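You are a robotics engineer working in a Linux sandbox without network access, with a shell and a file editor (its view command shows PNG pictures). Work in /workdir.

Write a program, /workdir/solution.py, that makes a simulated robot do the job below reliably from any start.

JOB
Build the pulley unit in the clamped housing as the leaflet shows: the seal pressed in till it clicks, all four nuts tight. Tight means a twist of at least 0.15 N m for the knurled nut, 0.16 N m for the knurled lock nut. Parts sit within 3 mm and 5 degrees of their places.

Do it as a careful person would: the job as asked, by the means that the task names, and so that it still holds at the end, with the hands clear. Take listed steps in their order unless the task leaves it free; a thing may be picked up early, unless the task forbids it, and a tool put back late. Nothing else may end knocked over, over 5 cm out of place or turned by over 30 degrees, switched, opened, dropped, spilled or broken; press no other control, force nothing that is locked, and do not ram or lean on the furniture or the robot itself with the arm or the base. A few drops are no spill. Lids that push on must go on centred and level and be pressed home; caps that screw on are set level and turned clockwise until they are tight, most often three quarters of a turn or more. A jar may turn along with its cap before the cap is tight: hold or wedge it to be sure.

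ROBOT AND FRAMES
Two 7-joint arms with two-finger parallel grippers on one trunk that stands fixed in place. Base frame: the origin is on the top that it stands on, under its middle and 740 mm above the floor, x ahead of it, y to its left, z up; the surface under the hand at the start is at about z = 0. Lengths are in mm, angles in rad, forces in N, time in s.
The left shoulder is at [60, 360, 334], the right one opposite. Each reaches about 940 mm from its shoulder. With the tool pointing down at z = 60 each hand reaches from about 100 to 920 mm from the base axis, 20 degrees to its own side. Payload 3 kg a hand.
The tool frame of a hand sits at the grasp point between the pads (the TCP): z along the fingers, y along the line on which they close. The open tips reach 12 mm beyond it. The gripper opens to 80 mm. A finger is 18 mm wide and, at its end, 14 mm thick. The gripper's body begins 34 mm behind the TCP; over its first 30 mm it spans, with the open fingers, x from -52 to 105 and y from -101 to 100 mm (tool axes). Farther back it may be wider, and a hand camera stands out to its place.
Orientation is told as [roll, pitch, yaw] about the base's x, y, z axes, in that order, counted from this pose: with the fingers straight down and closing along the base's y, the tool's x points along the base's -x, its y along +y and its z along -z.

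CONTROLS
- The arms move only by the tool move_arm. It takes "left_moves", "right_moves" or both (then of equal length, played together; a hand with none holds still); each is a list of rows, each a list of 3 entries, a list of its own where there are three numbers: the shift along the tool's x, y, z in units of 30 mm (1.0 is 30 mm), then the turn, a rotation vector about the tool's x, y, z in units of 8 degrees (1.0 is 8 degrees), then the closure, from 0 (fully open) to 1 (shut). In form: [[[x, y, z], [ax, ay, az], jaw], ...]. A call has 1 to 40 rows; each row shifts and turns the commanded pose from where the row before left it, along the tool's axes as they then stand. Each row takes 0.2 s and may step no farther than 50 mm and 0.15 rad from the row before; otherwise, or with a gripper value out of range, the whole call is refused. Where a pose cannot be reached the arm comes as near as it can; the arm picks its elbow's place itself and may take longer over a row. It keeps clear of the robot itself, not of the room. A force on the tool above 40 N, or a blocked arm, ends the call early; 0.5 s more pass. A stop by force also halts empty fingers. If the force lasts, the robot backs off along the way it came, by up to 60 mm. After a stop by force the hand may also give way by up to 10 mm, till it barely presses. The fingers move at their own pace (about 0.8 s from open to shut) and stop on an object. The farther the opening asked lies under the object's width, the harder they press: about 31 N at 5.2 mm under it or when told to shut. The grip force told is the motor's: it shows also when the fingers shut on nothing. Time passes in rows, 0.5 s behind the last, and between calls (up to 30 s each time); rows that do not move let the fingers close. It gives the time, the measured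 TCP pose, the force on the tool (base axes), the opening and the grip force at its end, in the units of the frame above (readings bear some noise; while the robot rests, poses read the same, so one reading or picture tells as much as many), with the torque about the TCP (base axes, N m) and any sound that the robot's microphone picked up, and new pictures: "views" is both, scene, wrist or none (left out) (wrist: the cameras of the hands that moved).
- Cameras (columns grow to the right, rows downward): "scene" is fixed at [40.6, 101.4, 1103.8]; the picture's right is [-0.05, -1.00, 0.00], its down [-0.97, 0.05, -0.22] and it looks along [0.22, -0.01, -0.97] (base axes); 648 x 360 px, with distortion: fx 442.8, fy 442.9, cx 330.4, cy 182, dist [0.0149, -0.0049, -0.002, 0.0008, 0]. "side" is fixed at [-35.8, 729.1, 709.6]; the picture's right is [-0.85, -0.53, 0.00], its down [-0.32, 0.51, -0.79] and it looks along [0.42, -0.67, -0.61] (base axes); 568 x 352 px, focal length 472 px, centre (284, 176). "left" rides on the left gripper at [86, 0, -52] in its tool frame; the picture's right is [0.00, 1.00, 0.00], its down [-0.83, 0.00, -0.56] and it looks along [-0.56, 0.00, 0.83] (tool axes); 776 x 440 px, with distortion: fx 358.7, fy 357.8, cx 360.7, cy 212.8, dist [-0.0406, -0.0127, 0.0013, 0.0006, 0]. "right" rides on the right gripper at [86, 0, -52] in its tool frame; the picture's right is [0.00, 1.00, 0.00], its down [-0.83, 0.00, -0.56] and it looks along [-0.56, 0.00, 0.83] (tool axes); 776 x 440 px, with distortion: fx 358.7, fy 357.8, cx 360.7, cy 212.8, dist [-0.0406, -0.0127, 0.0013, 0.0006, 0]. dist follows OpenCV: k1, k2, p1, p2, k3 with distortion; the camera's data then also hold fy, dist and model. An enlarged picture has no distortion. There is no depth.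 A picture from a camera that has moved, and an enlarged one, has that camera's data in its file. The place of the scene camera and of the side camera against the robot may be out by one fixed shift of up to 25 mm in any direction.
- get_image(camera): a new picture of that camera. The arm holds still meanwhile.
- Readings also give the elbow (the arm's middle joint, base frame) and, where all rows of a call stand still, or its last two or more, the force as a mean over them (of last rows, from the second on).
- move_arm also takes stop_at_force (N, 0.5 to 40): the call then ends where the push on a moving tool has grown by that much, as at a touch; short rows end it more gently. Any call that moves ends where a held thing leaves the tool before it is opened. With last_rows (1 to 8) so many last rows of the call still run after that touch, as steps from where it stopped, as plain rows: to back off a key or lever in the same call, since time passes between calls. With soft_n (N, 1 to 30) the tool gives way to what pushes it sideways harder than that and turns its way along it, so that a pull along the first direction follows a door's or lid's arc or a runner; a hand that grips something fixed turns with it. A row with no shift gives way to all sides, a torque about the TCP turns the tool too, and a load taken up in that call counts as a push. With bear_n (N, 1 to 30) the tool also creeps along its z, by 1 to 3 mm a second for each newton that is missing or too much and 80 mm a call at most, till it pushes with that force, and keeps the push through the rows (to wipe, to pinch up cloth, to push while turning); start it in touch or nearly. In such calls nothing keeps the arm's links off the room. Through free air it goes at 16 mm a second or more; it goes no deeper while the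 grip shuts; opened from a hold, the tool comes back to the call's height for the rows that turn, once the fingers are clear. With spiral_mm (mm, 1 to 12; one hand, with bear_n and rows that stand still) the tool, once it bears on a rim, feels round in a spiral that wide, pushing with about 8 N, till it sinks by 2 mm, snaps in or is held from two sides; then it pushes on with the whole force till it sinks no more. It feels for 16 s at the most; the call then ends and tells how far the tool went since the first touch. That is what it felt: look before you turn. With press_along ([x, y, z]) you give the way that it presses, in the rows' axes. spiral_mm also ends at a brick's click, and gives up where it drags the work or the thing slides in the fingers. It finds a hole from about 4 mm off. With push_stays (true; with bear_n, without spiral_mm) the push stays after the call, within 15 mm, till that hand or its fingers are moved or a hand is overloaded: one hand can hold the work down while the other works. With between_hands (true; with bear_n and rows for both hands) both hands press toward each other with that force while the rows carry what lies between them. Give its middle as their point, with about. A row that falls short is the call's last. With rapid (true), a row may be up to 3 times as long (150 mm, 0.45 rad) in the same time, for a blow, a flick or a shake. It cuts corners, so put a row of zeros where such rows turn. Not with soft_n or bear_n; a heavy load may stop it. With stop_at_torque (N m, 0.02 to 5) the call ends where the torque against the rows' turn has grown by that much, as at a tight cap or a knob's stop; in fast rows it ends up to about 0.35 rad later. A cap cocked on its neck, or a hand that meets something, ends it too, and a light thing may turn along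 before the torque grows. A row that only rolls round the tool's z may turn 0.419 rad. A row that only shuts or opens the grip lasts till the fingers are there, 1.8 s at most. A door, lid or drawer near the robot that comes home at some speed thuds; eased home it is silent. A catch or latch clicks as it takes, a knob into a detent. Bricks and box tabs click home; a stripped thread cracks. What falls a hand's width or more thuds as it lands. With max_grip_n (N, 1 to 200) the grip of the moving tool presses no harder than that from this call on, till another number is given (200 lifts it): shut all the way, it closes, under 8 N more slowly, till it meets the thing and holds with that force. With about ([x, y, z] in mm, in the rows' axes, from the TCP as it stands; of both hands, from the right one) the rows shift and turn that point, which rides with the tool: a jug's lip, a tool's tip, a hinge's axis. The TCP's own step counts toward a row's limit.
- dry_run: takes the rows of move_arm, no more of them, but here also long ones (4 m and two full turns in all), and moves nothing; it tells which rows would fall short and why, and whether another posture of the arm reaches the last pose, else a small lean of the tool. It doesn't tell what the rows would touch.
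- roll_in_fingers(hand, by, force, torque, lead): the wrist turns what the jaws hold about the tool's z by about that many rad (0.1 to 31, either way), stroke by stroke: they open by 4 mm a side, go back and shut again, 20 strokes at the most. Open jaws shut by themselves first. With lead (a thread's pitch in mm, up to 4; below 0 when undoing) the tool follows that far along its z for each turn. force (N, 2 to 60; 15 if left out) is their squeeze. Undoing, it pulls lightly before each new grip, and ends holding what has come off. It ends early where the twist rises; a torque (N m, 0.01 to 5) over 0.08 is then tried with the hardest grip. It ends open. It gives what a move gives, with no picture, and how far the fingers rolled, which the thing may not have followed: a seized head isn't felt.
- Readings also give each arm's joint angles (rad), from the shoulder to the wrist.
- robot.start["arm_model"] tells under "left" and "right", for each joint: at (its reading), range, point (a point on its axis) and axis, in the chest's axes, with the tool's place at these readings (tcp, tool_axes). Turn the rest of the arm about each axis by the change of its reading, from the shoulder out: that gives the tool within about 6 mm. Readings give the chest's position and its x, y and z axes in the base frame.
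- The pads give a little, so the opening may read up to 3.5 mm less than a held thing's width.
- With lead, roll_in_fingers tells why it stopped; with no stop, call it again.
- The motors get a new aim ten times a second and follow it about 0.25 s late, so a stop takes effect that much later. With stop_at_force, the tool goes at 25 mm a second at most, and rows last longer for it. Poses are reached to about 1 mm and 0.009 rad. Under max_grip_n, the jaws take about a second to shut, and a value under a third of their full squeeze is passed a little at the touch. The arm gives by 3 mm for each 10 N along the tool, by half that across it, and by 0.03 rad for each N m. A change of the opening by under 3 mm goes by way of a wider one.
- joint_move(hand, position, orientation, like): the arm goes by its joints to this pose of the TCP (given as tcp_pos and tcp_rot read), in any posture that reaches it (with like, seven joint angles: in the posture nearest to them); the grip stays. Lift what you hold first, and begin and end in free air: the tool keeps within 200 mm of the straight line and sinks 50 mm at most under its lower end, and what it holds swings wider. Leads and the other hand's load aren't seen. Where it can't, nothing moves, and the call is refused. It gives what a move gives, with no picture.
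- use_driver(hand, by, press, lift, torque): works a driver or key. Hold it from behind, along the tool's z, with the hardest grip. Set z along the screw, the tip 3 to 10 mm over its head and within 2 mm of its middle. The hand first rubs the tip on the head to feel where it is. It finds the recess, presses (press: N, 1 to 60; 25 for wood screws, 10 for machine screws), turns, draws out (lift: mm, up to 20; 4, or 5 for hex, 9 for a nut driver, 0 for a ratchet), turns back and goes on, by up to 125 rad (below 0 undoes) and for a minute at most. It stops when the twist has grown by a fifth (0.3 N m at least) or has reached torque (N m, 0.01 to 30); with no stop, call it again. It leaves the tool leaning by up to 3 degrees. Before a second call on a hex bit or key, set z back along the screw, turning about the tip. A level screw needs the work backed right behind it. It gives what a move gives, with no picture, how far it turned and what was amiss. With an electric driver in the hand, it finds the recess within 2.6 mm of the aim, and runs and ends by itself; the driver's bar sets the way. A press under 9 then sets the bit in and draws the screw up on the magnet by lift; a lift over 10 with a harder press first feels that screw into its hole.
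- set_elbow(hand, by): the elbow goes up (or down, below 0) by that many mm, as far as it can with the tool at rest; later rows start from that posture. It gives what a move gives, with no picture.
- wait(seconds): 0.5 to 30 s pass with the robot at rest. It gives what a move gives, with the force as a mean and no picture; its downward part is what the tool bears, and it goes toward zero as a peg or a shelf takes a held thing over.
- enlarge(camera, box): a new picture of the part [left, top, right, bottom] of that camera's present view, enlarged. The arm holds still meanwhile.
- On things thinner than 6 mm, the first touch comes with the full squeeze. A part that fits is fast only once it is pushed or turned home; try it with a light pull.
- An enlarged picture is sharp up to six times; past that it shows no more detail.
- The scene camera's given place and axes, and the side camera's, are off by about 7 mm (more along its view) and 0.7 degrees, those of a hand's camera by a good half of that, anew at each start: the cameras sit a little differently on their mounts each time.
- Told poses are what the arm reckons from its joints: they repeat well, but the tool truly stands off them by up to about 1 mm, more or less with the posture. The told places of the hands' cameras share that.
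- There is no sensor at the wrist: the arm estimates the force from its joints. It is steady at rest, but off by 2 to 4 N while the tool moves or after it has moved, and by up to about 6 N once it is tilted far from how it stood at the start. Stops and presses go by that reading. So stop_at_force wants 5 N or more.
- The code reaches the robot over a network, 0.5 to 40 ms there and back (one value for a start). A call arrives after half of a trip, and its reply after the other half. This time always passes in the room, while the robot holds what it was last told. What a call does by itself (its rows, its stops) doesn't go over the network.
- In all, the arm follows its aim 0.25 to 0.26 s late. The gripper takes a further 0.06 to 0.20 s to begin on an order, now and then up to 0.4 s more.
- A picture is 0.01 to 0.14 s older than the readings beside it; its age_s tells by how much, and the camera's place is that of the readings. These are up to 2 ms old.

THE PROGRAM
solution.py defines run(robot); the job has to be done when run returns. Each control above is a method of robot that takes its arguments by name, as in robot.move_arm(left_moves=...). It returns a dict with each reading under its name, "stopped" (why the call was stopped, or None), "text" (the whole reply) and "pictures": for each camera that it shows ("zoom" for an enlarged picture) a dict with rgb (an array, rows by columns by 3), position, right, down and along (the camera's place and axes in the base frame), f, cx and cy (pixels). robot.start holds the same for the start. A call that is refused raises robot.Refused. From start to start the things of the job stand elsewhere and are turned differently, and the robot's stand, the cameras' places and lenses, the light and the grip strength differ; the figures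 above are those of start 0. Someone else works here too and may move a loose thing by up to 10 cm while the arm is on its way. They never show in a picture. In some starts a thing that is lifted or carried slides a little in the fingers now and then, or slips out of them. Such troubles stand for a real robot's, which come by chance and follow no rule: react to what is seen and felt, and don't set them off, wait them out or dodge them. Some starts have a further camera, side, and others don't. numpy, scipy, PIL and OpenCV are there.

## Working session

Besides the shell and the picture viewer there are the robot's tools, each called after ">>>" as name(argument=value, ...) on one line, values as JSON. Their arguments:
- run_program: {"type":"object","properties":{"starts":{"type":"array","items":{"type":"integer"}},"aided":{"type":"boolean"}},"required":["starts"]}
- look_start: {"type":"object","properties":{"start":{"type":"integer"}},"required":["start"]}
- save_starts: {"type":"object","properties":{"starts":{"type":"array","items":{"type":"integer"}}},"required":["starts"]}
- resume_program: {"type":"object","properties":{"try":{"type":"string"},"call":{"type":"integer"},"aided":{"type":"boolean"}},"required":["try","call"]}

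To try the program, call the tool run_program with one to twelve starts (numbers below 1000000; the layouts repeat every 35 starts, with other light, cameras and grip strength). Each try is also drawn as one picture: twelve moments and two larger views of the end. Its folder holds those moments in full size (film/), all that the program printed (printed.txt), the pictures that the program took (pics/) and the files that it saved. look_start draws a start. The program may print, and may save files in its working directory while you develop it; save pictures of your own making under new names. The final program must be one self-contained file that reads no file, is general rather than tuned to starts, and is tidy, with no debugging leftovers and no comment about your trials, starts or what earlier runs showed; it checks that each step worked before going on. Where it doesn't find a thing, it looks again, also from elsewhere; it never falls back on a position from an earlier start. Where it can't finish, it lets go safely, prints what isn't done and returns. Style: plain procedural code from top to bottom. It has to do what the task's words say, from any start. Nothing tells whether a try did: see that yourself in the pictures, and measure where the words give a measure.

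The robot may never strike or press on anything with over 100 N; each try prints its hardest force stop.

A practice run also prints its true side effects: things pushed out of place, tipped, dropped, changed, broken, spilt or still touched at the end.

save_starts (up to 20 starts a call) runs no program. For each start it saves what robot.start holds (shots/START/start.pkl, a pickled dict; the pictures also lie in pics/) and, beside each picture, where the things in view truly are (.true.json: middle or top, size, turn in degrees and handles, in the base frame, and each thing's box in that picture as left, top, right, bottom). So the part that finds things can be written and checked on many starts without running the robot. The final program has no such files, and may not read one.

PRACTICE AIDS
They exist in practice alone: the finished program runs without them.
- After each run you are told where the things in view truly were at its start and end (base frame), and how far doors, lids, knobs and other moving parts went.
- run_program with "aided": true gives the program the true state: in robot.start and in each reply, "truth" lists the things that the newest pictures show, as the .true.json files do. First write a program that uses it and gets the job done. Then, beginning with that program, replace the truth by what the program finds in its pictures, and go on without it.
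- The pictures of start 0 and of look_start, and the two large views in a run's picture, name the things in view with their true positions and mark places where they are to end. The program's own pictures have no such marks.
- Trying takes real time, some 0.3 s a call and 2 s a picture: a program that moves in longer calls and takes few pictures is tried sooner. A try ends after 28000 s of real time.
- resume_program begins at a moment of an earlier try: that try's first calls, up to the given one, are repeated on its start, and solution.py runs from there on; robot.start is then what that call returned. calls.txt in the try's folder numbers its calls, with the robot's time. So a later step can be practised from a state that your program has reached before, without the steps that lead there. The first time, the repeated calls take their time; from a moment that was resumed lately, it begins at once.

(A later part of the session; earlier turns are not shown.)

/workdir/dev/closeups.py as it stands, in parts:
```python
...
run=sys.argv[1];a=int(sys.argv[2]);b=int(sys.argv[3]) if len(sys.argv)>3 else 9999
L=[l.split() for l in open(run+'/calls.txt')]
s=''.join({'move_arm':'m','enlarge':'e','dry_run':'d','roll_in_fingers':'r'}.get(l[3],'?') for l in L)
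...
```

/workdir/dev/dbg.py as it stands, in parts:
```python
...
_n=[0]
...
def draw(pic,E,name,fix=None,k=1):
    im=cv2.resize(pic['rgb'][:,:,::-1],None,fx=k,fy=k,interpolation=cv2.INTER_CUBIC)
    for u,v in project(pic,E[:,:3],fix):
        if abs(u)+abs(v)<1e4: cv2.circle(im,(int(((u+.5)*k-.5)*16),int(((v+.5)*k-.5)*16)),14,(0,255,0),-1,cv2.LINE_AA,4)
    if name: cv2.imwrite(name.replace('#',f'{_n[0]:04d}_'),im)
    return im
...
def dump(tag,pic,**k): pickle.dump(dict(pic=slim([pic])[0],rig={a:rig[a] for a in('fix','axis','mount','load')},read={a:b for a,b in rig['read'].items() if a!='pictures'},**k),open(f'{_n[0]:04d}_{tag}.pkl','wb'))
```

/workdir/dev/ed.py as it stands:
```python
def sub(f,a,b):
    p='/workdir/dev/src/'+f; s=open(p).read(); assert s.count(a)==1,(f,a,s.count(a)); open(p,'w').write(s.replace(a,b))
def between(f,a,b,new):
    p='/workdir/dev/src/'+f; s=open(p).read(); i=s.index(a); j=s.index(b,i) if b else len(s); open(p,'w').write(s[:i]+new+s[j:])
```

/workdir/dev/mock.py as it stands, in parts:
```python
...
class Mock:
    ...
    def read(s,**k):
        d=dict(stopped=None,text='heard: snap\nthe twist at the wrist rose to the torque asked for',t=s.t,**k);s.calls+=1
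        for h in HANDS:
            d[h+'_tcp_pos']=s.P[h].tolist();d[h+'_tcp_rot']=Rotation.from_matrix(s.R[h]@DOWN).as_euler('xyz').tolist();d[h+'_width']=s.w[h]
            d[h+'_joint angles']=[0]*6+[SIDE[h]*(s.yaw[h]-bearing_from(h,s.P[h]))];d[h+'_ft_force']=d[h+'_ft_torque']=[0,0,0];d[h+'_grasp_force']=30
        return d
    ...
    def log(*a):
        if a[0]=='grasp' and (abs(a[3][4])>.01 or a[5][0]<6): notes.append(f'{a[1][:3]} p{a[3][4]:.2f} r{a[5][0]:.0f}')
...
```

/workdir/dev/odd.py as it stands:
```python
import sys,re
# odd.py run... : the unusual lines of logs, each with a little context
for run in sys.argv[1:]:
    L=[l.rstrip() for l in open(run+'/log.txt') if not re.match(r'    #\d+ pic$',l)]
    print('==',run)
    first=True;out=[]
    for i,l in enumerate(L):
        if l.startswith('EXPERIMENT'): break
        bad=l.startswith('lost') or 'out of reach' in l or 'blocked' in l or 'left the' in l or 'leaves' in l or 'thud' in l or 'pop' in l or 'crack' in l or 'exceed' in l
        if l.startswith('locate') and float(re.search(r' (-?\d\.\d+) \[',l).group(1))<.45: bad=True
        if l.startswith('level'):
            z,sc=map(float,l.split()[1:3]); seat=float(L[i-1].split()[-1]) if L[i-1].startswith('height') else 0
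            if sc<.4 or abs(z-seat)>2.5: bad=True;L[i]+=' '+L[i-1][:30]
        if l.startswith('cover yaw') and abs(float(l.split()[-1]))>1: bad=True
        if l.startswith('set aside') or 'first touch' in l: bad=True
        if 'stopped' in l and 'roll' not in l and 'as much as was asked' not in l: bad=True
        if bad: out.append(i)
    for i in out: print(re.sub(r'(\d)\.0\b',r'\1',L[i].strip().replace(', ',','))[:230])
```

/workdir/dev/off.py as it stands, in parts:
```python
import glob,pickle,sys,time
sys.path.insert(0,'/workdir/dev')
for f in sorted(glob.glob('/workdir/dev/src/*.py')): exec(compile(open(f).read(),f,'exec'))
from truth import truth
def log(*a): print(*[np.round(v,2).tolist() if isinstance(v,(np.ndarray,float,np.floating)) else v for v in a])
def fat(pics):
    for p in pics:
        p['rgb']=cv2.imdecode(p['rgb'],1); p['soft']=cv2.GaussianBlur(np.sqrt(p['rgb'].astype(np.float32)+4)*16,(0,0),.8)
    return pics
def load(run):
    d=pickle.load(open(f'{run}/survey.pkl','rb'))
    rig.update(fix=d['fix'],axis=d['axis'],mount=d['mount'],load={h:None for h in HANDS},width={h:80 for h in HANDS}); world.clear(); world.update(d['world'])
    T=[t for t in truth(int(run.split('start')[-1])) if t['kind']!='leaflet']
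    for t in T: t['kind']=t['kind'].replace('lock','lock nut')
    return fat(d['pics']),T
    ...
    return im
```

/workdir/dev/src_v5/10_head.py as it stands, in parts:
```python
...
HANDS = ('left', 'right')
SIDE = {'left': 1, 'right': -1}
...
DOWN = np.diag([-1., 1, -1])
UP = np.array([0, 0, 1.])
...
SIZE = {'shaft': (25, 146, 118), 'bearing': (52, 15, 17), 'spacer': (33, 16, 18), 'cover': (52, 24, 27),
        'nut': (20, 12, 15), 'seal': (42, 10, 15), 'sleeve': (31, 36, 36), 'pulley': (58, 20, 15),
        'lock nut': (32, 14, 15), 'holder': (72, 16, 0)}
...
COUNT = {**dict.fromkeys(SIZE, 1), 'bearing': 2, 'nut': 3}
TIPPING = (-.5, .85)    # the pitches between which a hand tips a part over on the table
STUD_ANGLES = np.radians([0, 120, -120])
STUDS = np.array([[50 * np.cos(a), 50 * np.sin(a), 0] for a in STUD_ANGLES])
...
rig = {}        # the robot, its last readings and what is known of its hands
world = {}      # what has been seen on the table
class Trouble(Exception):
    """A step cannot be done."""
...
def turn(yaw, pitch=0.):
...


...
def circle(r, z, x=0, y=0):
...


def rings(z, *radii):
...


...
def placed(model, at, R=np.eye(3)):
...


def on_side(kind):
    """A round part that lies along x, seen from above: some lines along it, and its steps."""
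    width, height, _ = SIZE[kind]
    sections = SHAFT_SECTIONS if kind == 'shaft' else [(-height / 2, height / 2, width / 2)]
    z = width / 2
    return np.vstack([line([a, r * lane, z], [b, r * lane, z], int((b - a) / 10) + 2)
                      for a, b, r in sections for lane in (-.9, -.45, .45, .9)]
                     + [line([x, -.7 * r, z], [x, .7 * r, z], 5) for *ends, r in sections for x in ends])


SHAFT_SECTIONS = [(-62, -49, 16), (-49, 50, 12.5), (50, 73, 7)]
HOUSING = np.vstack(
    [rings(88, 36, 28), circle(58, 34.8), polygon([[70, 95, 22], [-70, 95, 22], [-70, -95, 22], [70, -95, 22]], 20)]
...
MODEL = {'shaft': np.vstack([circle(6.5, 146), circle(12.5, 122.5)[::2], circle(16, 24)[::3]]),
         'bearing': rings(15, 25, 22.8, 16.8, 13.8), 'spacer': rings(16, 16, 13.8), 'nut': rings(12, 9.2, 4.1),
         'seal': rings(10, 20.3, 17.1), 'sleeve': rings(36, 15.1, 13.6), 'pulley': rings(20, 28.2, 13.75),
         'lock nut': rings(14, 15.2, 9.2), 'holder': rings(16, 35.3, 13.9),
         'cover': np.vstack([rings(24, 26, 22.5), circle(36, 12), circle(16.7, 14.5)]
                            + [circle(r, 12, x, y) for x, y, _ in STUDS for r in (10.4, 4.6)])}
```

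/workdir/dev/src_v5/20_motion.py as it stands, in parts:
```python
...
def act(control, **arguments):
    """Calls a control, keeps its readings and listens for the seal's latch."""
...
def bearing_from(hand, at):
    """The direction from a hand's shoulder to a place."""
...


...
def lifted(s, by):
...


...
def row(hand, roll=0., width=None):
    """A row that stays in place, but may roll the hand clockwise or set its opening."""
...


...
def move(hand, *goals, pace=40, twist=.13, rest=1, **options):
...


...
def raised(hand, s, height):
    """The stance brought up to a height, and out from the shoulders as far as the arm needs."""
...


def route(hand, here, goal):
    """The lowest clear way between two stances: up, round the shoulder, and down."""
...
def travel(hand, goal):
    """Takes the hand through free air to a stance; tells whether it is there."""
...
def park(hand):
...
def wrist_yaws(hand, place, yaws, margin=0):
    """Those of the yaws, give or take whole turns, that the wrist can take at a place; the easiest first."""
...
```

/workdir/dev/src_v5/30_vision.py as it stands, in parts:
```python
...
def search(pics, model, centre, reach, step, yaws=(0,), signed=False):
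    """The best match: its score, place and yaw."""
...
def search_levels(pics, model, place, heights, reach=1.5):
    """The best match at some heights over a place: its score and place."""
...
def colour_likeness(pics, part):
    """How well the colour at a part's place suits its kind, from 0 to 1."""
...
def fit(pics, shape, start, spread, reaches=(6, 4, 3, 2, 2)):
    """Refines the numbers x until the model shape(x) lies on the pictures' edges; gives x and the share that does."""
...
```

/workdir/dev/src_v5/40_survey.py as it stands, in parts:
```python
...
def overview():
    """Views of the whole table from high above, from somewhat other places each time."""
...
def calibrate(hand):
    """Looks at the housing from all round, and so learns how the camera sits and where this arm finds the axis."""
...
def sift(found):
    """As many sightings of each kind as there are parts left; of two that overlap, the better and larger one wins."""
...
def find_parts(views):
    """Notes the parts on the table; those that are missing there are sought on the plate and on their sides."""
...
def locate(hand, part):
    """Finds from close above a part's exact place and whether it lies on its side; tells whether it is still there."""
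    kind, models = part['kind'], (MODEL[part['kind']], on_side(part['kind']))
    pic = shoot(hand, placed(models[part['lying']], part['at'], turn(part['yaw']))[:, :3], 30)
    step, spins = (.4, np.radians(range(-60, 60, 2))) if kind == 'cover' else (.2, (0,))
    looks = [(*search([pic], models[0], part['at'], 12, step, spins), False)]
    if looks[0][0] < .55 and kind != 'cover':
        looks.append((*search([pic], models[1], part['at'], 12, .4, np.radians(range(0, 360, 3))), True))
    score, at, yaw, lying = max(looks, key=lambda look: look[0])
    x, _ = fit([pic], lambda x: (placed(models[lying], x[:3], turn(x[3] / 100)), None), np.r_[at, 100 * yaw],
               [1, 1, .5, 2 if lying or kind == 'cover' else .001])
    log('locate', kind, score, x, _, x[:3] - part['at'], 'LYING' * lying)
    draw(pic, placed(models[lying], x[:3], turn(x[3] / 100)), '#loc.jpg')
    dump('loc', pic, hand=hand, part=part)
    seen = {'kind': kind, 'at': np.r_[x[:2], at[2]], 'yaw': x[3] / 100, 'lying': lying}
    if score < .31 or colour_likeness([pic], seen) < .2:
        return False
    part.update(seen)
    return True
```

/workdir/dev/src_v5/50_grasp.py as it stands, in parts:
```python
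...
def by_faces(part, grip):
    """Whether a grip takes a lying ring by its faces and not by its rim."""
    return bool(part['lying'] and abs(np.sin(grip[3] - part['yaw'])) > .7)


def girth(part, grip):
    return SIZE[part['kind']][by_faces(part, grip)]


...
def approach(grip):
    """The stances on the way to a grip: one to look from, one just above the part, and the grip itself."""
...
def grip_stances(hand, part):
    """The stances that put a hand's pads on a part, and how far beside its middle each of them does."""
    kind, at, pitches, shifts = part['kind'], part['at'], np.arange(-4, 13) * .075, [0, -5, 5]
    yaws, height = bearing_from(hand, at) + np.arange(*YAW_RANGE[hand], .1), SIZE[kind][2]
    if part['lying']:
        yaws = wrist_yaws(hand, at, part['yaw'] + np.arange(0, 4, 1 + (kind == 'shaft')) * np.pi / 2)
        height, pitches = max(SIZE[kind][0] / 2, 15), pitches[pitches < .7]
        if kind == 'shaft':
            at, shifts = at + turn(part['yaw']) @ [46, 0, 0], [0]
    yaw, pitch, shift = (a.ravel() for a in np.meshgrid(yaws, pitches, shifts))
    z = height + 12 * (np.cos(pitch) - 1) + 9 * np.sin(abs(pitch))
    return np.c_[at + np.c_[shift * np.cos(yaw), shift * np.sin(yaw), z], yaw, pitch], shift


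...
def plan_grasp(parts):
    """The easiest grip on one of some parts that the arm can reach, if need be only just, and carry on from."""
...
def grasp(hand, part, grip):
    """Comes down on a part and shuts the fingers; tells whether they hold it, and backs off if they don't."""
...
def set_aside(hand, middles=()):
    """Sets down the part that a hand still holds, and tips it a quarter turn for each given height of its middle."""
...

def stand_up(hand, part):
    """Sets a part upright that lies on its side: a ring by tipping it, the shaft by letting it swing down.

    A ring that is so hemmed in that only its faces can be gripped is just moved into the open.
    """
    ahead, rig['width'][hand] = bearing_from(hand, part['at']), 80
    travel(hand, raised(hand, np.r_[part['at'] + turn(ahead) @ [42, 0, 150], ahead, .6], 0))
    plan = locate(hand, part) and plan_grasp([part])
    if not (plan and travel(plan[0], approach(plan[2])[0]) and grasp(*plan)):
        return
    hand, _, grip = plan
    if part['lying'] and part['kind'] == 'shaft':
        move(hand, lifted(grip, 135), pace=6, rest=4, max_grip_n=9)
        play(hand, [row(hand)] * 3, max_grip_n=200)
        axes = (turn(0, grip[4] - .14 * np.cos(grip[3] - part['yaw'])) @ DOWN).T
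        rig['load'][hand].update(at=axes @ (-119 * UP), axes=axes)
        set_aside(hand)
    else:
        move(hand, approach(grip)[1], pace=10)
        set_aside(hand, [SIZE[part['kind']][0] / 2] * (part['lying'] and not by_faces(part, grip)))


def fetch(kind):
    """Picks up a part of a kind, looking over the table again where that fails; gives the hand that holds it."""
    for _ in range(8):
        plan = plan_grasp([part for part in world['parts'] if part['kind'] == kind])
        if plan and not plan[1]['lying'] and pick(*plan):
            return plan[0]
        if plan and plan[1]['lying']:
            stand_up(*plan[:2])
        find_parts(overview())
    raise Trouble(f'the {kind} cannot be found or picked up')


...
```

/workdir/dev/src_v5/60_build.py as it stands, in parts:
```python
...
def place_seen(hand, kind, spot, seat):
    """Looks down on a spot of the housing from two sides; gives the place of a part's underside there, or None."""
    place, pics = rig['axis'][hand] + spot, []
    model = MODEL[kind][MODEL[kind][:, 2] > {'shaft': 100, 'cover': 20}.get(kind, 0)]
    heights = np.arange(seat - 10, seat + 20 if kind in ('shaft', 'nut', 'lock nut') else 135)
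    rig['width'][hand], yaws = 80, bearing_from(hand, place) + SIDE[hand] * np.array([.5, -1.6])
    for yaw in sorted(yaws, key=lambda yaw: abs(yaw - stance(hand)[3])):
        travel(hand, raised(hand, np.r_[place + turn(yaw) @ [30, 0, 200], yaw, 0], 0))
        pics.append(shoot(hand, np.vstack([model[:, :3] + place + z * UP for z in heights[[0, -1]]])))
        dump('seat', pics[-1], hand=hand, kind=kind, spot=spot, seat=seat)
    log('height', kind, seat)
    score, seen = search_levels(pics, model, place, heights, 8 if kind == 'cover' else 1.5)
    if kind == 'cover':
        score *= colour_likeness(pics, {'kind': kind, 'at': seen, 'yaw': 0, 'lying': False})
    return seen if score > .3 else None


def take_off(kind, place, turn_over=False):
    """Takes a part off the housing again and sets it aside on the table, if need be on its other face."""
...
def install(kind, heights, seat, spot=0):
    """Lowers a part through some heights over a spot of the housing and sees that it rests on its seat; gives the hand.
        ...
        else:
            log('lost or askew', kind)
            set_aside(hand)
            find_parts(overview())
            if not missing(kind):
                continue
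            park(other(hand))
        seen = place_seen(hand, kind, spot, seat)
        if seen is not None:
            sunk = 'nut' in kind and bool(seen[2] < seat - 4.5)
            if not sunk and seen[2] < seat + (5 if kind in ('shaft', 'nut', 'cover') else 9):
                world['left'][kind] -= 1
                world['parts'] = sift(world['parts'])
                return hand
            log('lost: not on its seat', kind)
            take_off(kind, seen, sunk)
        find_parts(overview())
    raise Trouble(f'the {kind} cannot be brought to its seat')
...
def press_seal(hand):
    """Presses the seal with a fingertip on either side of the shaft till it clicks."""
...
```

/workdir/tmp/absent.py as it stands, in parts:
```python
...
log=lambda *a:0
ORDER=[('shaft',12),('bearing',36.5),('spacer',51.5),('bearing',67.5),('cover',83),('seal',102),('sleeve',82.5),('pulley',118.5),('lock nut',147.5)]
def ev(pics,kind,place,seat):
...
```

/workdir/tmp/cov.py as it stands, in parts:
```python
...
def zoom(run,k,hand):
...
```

```bash
cd /workdir; python - <<'E'
import pickle
R=pickle.load(open('/workdir/tmp/absent.pkl','rb'))
for r in R:
    if r[0][0]=='shaft' and r[2]<.5: print(r)
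E
cat > tmp/s229.py <<'E'
__name__='x';exec(open('/workdir/tmp/cov.py').read())
run='runs/040_start229'
L=[l.split() for l in open(run+'/calls.txt')];E=[i+1 for i,l in enumerate(L) if l[3]=='enlarge']
rig['fix']={h:np.zeros(6) for h in HANDS};world['housing']=np.array([315.,-26,0])
# the calibration is redone from the run's own pictures
for hand,ks in(('left',range(32,37)),('right',range(37,42))):
    P=[zoom(run,k,hand) for k in ks];it=iter(P);park=travel=lambda *a:1;shoot=lambda *a:next(it);rig['axis']=rig.get('axis',{});calibrate(hand)
for hand in HANDS:
  pics=[zoom(run,E.index(n),hand) for n in(487,489)];place=rig['axis'][hand]
  s,at=search_levels(pics,MODEL['sleeve'],place,np.arange(72.5,135));print(hand,s,[colour_likeness([p],dict(kind='sleeve',at=at,yaw=0,lying=False)) for p in pics])
# and the survey that missed the lying sleeve
world.update(left={**dict.fromkeys(SIZE,0),'sleeve':1,'pulley':1,'lock nut':1,'holder':1},leaflet=[np.array([526.,-24,0]),0.]);keep=lambda v:0
k0=E.index(next(n for n in E if n>442));views=[[zoom(run,k0+4*v+j,HANDS[v//4]) for j in range(4)] for v in range(8)]
find_parts(views)
E
python tmp/s229.py
```

```text
(('shaft', 12), 'present', 0.12815073132514954, np.float64(-6.0), [np.float64(0.8893940182300836), np.float64(0.9335097630529513)], 'runs/027_start123/0081_seat.pkl')
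(('shaft', 12), 'present', 0.48275718092918396, np.float64(-1.0), [np.float64(0.7860041900530713), np.float64(0.8499595848554553)], 'runs/027_start124/0081_seat.pkl')
(('shaft', 12), 'present', 0.08517587184906006, np.float64(-5.0), [np.float64(0.7587166778169664), np.float64(0.8560462451080355)], 'runs/027_start138/0081_seat.pkl')
(('shaft', 12), 'present', 0.42782309651374817, np.float64(-1.0), [np.float64(0.7181062574637528), np.float64(0.8717714238333855)], 'runs/028_start140/0142_seat.pkl')
(('shaft', 12), 'present', 0.4945083558559418, np.float64(-1.0), [np.float64(0.5577996817064393), np.float64(0.7401327391481403)], 'runs/028_start148/0078_seat.pkl')
(('shaft', 12), 'present', 0.4637198746204376, np.float64(0.0), [np.float64(0.6973610199585958), np.float64(0.7663333426044945)], 'runs/028_start150/0080_seat.pkl')
(('shaft', 12), 'present', 0.44268539547920227, np.float64(-2.0), [np.float64(0.7399043877060921), np.float64(0.8227048056960604)], 'runs/036_start206/0080_seat.pkl')
cal left [-0.05, -1.86, 1.96, -0.4, -0.3, -0.5, 314.07, -26.73, 0.1, 0.81] 0.81
cal right [0.78, -0.88, 3.16, 0.31, 0.12, 0.21, 313.86, -26.49, -0.62, 0.18] 0.77
level 79.5 0.3 [-0.75, 0.25, 79.5]
left 0.30149921774864197 [np.float64(0.16576357623623983), np.float64(0.4319633794513766)]
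level 81.5 0.33 [-1.5, 1.0, 81.5]
right 0.3315025269985199 [np.float64(0.06590774657157697), np.float64(0.28699298618251007)]
part holder [417.75, 147.25, 0.0] 0 0.95 
part pulley [521.25, 286.75, 0.0] 0 0.96 
part lock nut [575.25, -370.25, 0.0] 0 0.75 
part sleeve [245.0, -357.0, 0.0] 2.16 0.62 LYING
```

```bash
cd /workdir; cat > tmp/s219.py <<'E'
__name__='x';exec(open('/workdir/tmp/cov.py').read())
run='runs/040_start219'
L=[l.split() for l in open(run+'/calls.txt')];E=[i+1 for i,l in enumerate(L) if l[3]=='enlarge']
rig['fix']={h:np.zeros(6) for h in HANDS};world['housing']=np.array([315.,-76,0]);rig['axis']={}
for hand,ks in(('left',range(32,37)),('right',range(37,42))):
    P=[zoom(run,k,hand) for k in ks];it=iter(P);park=travel=lambda *a:1;shoot=lambda *a:next(it);calibrate(hand)
world.update(left={**COUNT,'shaft':0,'bearing':0,'spacer':0},leaflet=[np.array([536.,-146,0]),0.]);keep=lambda v:0
pickle.dump(dict(fix=rig['fix'],axis=rig['axis'],world=world),open('tmp/state219.pkl','wb'))
k0=E.index(next(n for n in E if n>155));views=[[zoom(run,k0+4*v+j,HANDS[v//4]) for j in range(4)] for v in range(8)]
find_parts(views)
part=[p for p in world['parts'] if p['kind']=='cover'][0]
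def under(r1=25.9,r2=16.7,z=19,r3=36): return np.vstack([rings(24,r1,r2),circle(r3,z)]+[circle(r,z,x,y) for x,y,_ in STUDS for r in(10.4,4.6)])
ims=[]
for n in(148,201,251,301,501,551):
    pic=zoom(run,E.index(n),'right');c=part['at'] if n>150 else np.array([312,-468,0.])
    r=[search([pic],m,c,14,.4,np.radians(range(-60,60,2))) for m in(MODEL['cover'],under())]
    print(n,*[(round(s,2),a.round(1).tolist(),round(y,2)) for s,a,y in r])
    if n>150:
        x,sh=fit([pic],lambda x:(placed(under(*x[3:]) if 0 else np.vstack([circle(26,24)*[x[3]/26,x[3]/26,1,1,1,1],circle(16.7,24)*[x[4]/16.7,x[4]/16.7,1,1,1,1],under()[len(rings(24,25.9,16.7)):]+[0,0,x[5]-19,0,0,0]]),[x[0],x[1],0],turn(x[2]/100)),None),[*r[1][1][:2],r[1][2]*100,26,16.7,19],[1,1,2,2,2,2],(10,8,6,4,3,2,2));print('  ',x.round(1),sh)
        ims.append(draw(pic,placed(under(),r[1][1],turn(r[1][2]))))
cv2.imwrite('tmp/under.png',np.hstack([ims[0][:,100:700],ims[3][:,100:700]]))
E
python tmp/s219.py
```

```text
cal left [-1.83, 0.45, 0.54, 0.22, -0.36, -0.04, 314.31, -76.15, 0.25, 0.7] 0.82
cal right [-4.4, -2.21, -0.09, -0.71, -0.27, -0.35, 314.68, -76.32, -0.51, -0.4] 0.76
part holder [420.75, 97.75, 0.0] 0 0.94 
part pulley [276.75, 372.25, 0.0] 0 0.93 
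part seal [411.75, -194.75, 0.0] 0 0.97 
part nut [341.25, -227.75, 0.0] 0 0.97 
part sleeve [456.75, -433.25, 0.0] 0 0.92 
part nut [272.25, -227.75, 0.0] 0 0.95 
part nut [465.75, -7.25, 0.0] 0 0.95 
part lock nut [423.75, -347.75, 0.0] 0 0.81 
part cover [251.25, -458.75, 0.0] 0.21 0.73 
148 (0.27, [311.6, -454.0, 0.0], np.float64(0.42)) (0.28, [310.4, -454.0, 0.0], np.float64(0.45))
201 (0.47, [256.8, -458.8, 0.0], np.float64(0.21)) (0.75, [254.8, -458.0, 0.0], np.float64(0.21))
   [ 255.  -458.    20.8   24.5   16.1   18.3] 0.8226950354609929
251 (0.49, [256.8, -458.8, 0.0], np.float64(0.21)) (0.75, [254.8, -457.6, 0.0], np.float64(0.21))
   [ 255.2 -457.9   20.8   24.5   17.4   18.2] 0.8652482269503546
301 (0.49, [257.2, -458.0, 0.0], np.float64(0.21)) (0.74, [254.8, -458.0, 0.0], np.float64(0.21))
   [ 255.  -457.9   20.8   24.5   16.1   18.2] 0.8037825059101655
501 (0.45, [257.2, -457.6, 0.0], np.float64(0.21)) (0.74, [254.4, -458.0, 0.0], np.float64(0.21))
   [ 254.4 -458.2   20.9   25.3   16.7   19.4] 0.5981087470449172
551 (0.48, [256.8, -457.6, 0.0], np.float64(0.21)) (0.74, [254.8, -457.6, 0.0], np.float64(0.21))
   [ 255.1 -457.9   20.8   24.5   16.1   18.2] 0.8463356973995272
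```

View /workdir/tmp/under.png

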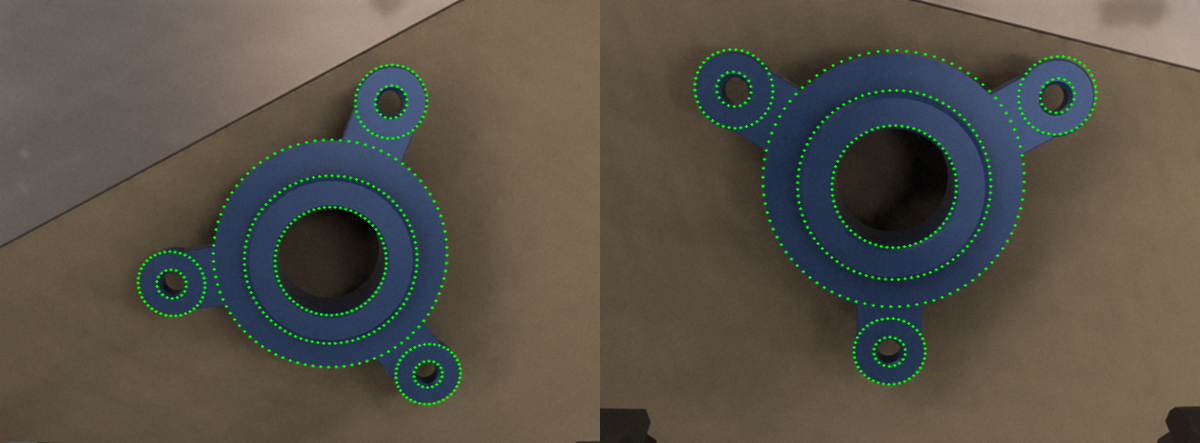

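```bash
cd /workdir; python - <<'E'
exec(open('dev/ed.py').read())
f='60_build.py'
sub(f,'''    if kind == 'cover':
        score *= colour_likeness(pics, {'kind': kind, 'at': seen, 'yaw': 0, 'lying': False})
    return seen if score > .3 else None
''','''    merit = score * colour_likeness(pics, {'kind': kind, 'at': seen, 'yaw': 0, 'lying': False})
    log('merit', merit)
    deep_in_bore = 30 < seat < 60
    return seen if merit > (.11 if deep_in_bore else .29) else None
''')
between(f,"        if seen is not None:\n            sunk","        find_parts(overview())\n    raise Trouble(f'the {kind} cannot be brought",'''        if seen is not None and -4.5 < seen[2] - seat < (5 if kind in ('shaft', 'nut', 'cover') else 9):
            world['left'][kind] -= 1
            world['parts'] = sift(world['parts'])
            return hand
        if seen is not None and (seen[2] > seat or 'nut' in kind):
            log('lost: not on its seat', kind)
            take_off(kind, seen, bool(seen[2] < seat))
''')
f='10_head.py'
sub(f,'''    """A round part that lies along x, seen from above: some lines along it, and its steps."""
''','''    """A round part that lies along x, seen from above: some lines along it, and its steps. A cover lies on its back."""
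    if kind == 'cover':
        return np.vstack([rings(24, 24.6, 16.5), placed(FLANGE, 18.5 * UP)])
''')
sub(f,'''HOUSING = np.vstack(''','''FLANGE = np.vstack([circle(36, 0)] + [circle(r, 0, x, y) for x, y, _ in STUDS for r in (10.4, 4.6)])
HOUSING = np.vstack(''')
sub(f,'''np.vstack([rings(24, 26, 22.5), circle(36, 12), circle(16.7, 14.5)]
                            + [circle(r, 12, x, y) for x, y, _ in STUDS for r in (10.4, 4.6)])}''','''np.vstack([rings(24, 26, 22.5), circle(16.7, 14.5), placed(FLANGE, 12 * UP)])}''')
f='40_survey.py'
sub(f,'''    if looks[0][0] < .55 and kind != 'cover':
        looks.append((*search([pic], models[1], part['at'], 12, .4, np.radians(range(0, 360, 3))), True))
''','''    if looks[0][0] < .55 or kind == 'cover':
        spins = spins if kind == 'cover' else np.radians(range(0, 360, 3))
        looks.append((*search([pic], models[1], part['at'], 12, .4, spins), True))
''')
f='50_grasp.py'
sub(f,"return bool(part['lying'] and abs(np.sin(grip[3] - part['yaw'])) > .7)","return bool(part['lying'] and abs(np.sin(grip[3] - part['yaw'])) > .95)")
sub(f,"    return SIZE[part['kind']][by_faces(part, grip)]\n","    return EAR if part['lying'] and part['kind'] == 'cover' else SIZE[part['kind']][by_faces(part, grip)]\n")
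sub('10_head.py',"TIPPING = (","EAR = 22                # the width of the cover's ears\nTIPPING = (")
between(f,"        yaws = wrist_yaws(hand, at, part['yaw'] + np.arange(0, 4","    yaw, pitch, shift =",'''        ways = {'shaft': 2, 'cover': 3}.get(kind, 4)
        yaws = wrist_yaws(hand, at, part['yaw'] + np.arange(ways) * 2 * np.pi / ways)
        height, pitches = max(SIZE[kind][0] / 2, 15), pitches[pitches < .7]
        if kind == 'shaft':
            at, shifts = at + turn(part['yaw']) @ [46, 0, 0], [0]
        if kind == 'cover':
            height, shifts = 20, [52]
''')
between(f,"def stand_up","def fetch",'''def swing(hand, goals, grip_force, pitch, underside):
    """Carries a part so lightly gripped that it swings down; from then on it is upright at the given pitch."""
    move(hand, *goals, pace=6, twist=.06, rest=4, max_grip_n=grip_force)
    play(hand, [row(hand)] * 3, max_grip_n=200)
    axes = (turn(0, pitch) @ DOWN).T
    rig['load'][hand].update(at=axes @ underside, axes=axes)


def stand_up(hand, part):
    """Sets a lying part upright: a ring by tipping it, the shaft and the cover by letting them swing.

    A ring that is so hemmed in that only its faces can be gripped is just moved into the open.
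    """
    ahead, rig['width'][hand] = bearing_from(hand, part['at']), 80
    travel(hand, raised(hand, np.r_[part['at'] + turn(ahead) @ [42, 0, 150], ahead, .6], 0))
    plan = locate(hand, part) and plan_grasp([part])
    if not (plan and travel(plan[0], approach(plan[2])[0]) and grasp(*plan)):
        return
    (hand, _, grip), middles = plan, []
    if part['lying'] and part['kind'] == 'shaft':
        swing(hand, [lifted(grip, 135)], 9, grip[4] - .14 * np.cos(grip[3] - part['yaw']), -119 * UP)
    elif part['lying'] and part['kind'] == 'cover':
        way = route(hand, lifted(grip, 240), np.array([420, 330 * SIDE[hand], 260, 0, 1.25]))
        swing(hand, way, 3, -.32, [52, 0, -13])
    else:
        move(hand, approach(grip)[1], pace=10)
        middles = [SIZE[part['kind']][0] / 2] * (part['lying'] and not by_faces(part, grip))
    set_aside(hand, middles)


''')
E
(python dev/state.py tmp/state219.pkl; cat <<'E'
_play=play
def play(hand,rows,**o):
    r=_play(hand,rows,**o)
    if o.get('max_grip_n'):
        for c in ('scene',hand): cv2.imwrite(f'swing_{_n[0]:03d}_{c}.jpg',act('get_image',camera=c)['pictures'][c]['rgb'][:,:,::-1])
    return r
def run(robot):
    restore(robot)
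    try:
        find_parts(overview())
        install('cover',(175,163,100),83)
        hand=fetch('seal'); set_aside(hand,[5,21])
        find_parts(overview())
        hand=install('seal', (175, 163, 111.5), 102)
        press_seal(hand)
    except Trouble as t: print('Trouble',t)
    for hand in HANDS: set_aside(hand); park(hand)
E
) | dev/mk.sh; timeout 200 python dev/mock.py 9 | tail -2
```

```text
The pulley unit is built.
9 679s 279 (9.0, 'spacer', 'left', [331.0, 50.0, 18.0]) bea p0.07 r50 cov p0.15 r61 pul p0.30 r42 cpu59
```

>>> resume_program(try="runs/040_start219", call=157)

```text
start 219: the program ran to its end; ended at 590 s after 220 calls; force stops 0; side effects: none; picture: runs/041_start219/film.png
truly, at the start (base frame, mm): shaft middle [472.0, 312.0, 73.0], turned -150.0 degrees; ball bearing middle [143.0, -30.0, 8.0], turned -151.0 degrees; ball bearing middle [286.0, 200.0, 8.0], turned 102.0 degrees; brass spacer middle [331.0, 50.0, 8.0], turned -101.0 degrees; blue cover middle [310.0, -455.0, 12.0], turned 163.0 degrees; black sleeve middle [458.0, -433.0, 18.0], turned 168.0 degrees; belt pulley middle [278.0, 373.0, 10.0], turned -69.0 degrees; knurled nut middle [272.0, -228.0, 6.0], turned -60.0 degrees; knurled nut middle [466.0, -7.0, 6.0], turned 12.0 degrees; knurled nut middle [341.0, -228.0, 6.0], turned -88.0 degrees; shaft seal middle [410.0, -195.0, 5.0], turned 8.0 degrees; knurled lock nut middle [426.0, -348.0, 7.0], turned -134.0 degrees; leaflet middle [632.0, -145.0, 133.0], turned -89.0 degrees; shaft holder middle [420.0, 99.0, 8.0], turned -90.0 degrees
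truly, at the end (base frame, mm): shaft middle [315.0, -76.0, 85.0], turned 89.0 degrees; ball bearing middle [315.0, -76.0, 44.0], turned 172.0 degrees; ball bearing middle [315.0, -76.0, 75.0], turned 104.0 degrees; brass spacer middle [315.0, -76.0, 59.0], turned -81.0 degrees; blue cover middle [309.0, -87.0, 95.0], turned 150.0 degrees; black sleeve middle [458.0, -433.0, 18.0], turned 168.0 degrees; belt pulley middle [278.0, 373.0, 10.0], turned -69.0 degrees; knurled nut middle [272.0, -228.0, 6.0], turned -60.0 degrees; knurled nut middle [466.0, -7.0, 6.0], turned 12.0 degrees; knurled nut middle [341.0, -228.0, 6.0], turned -88.0 degrees; shaft seal middle [315.0, -76.0, 105.0], turned -11.0 degrees; knurled lock nut middle [426.0, -348.0, 7.0], turned -134.0 degrees; shaft holder middle [420.0, 99.0, 8.0], turned -90.0 degrees
```

```bash
cd /workdir; python dev/odd.py runs/041_start219 </dev/null | head -80; ls runs/041_start219 | head -60
```

```text
== runs/041_start219
set aside [408,-280,13,0,-0.32] -161.48 [24.45]
set aside [379.44,-280.14,15.1,0.24,0] -140.93 [25.39,9.46,8.59]
level -5 0.83 [0.25,0.25,-5]     #194 558 move r [314.5,-7
0047_loc.jpg
0047_loc.pkl
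0049_loc.jpg
0049_loc.pkl
0109_loc.jpg
0109_loc.pkl
0122_seat.pkl
0124_seat.pkl
0126_loc.jpg
0126_loc.pkl
0189_loc.jpg
0189_loc.pkl
0202_seat.pkl
0204_seat.pkl
calls.txt
film
film.png
log.txt
pics
printed.txt
solution.py
survey3.pkl
survey4.pkl
survey5.pkl
swing_055_scene.jpg
swing_056_right.jpg
swing_058_scene.jpg
swing_059_right.jpg
```

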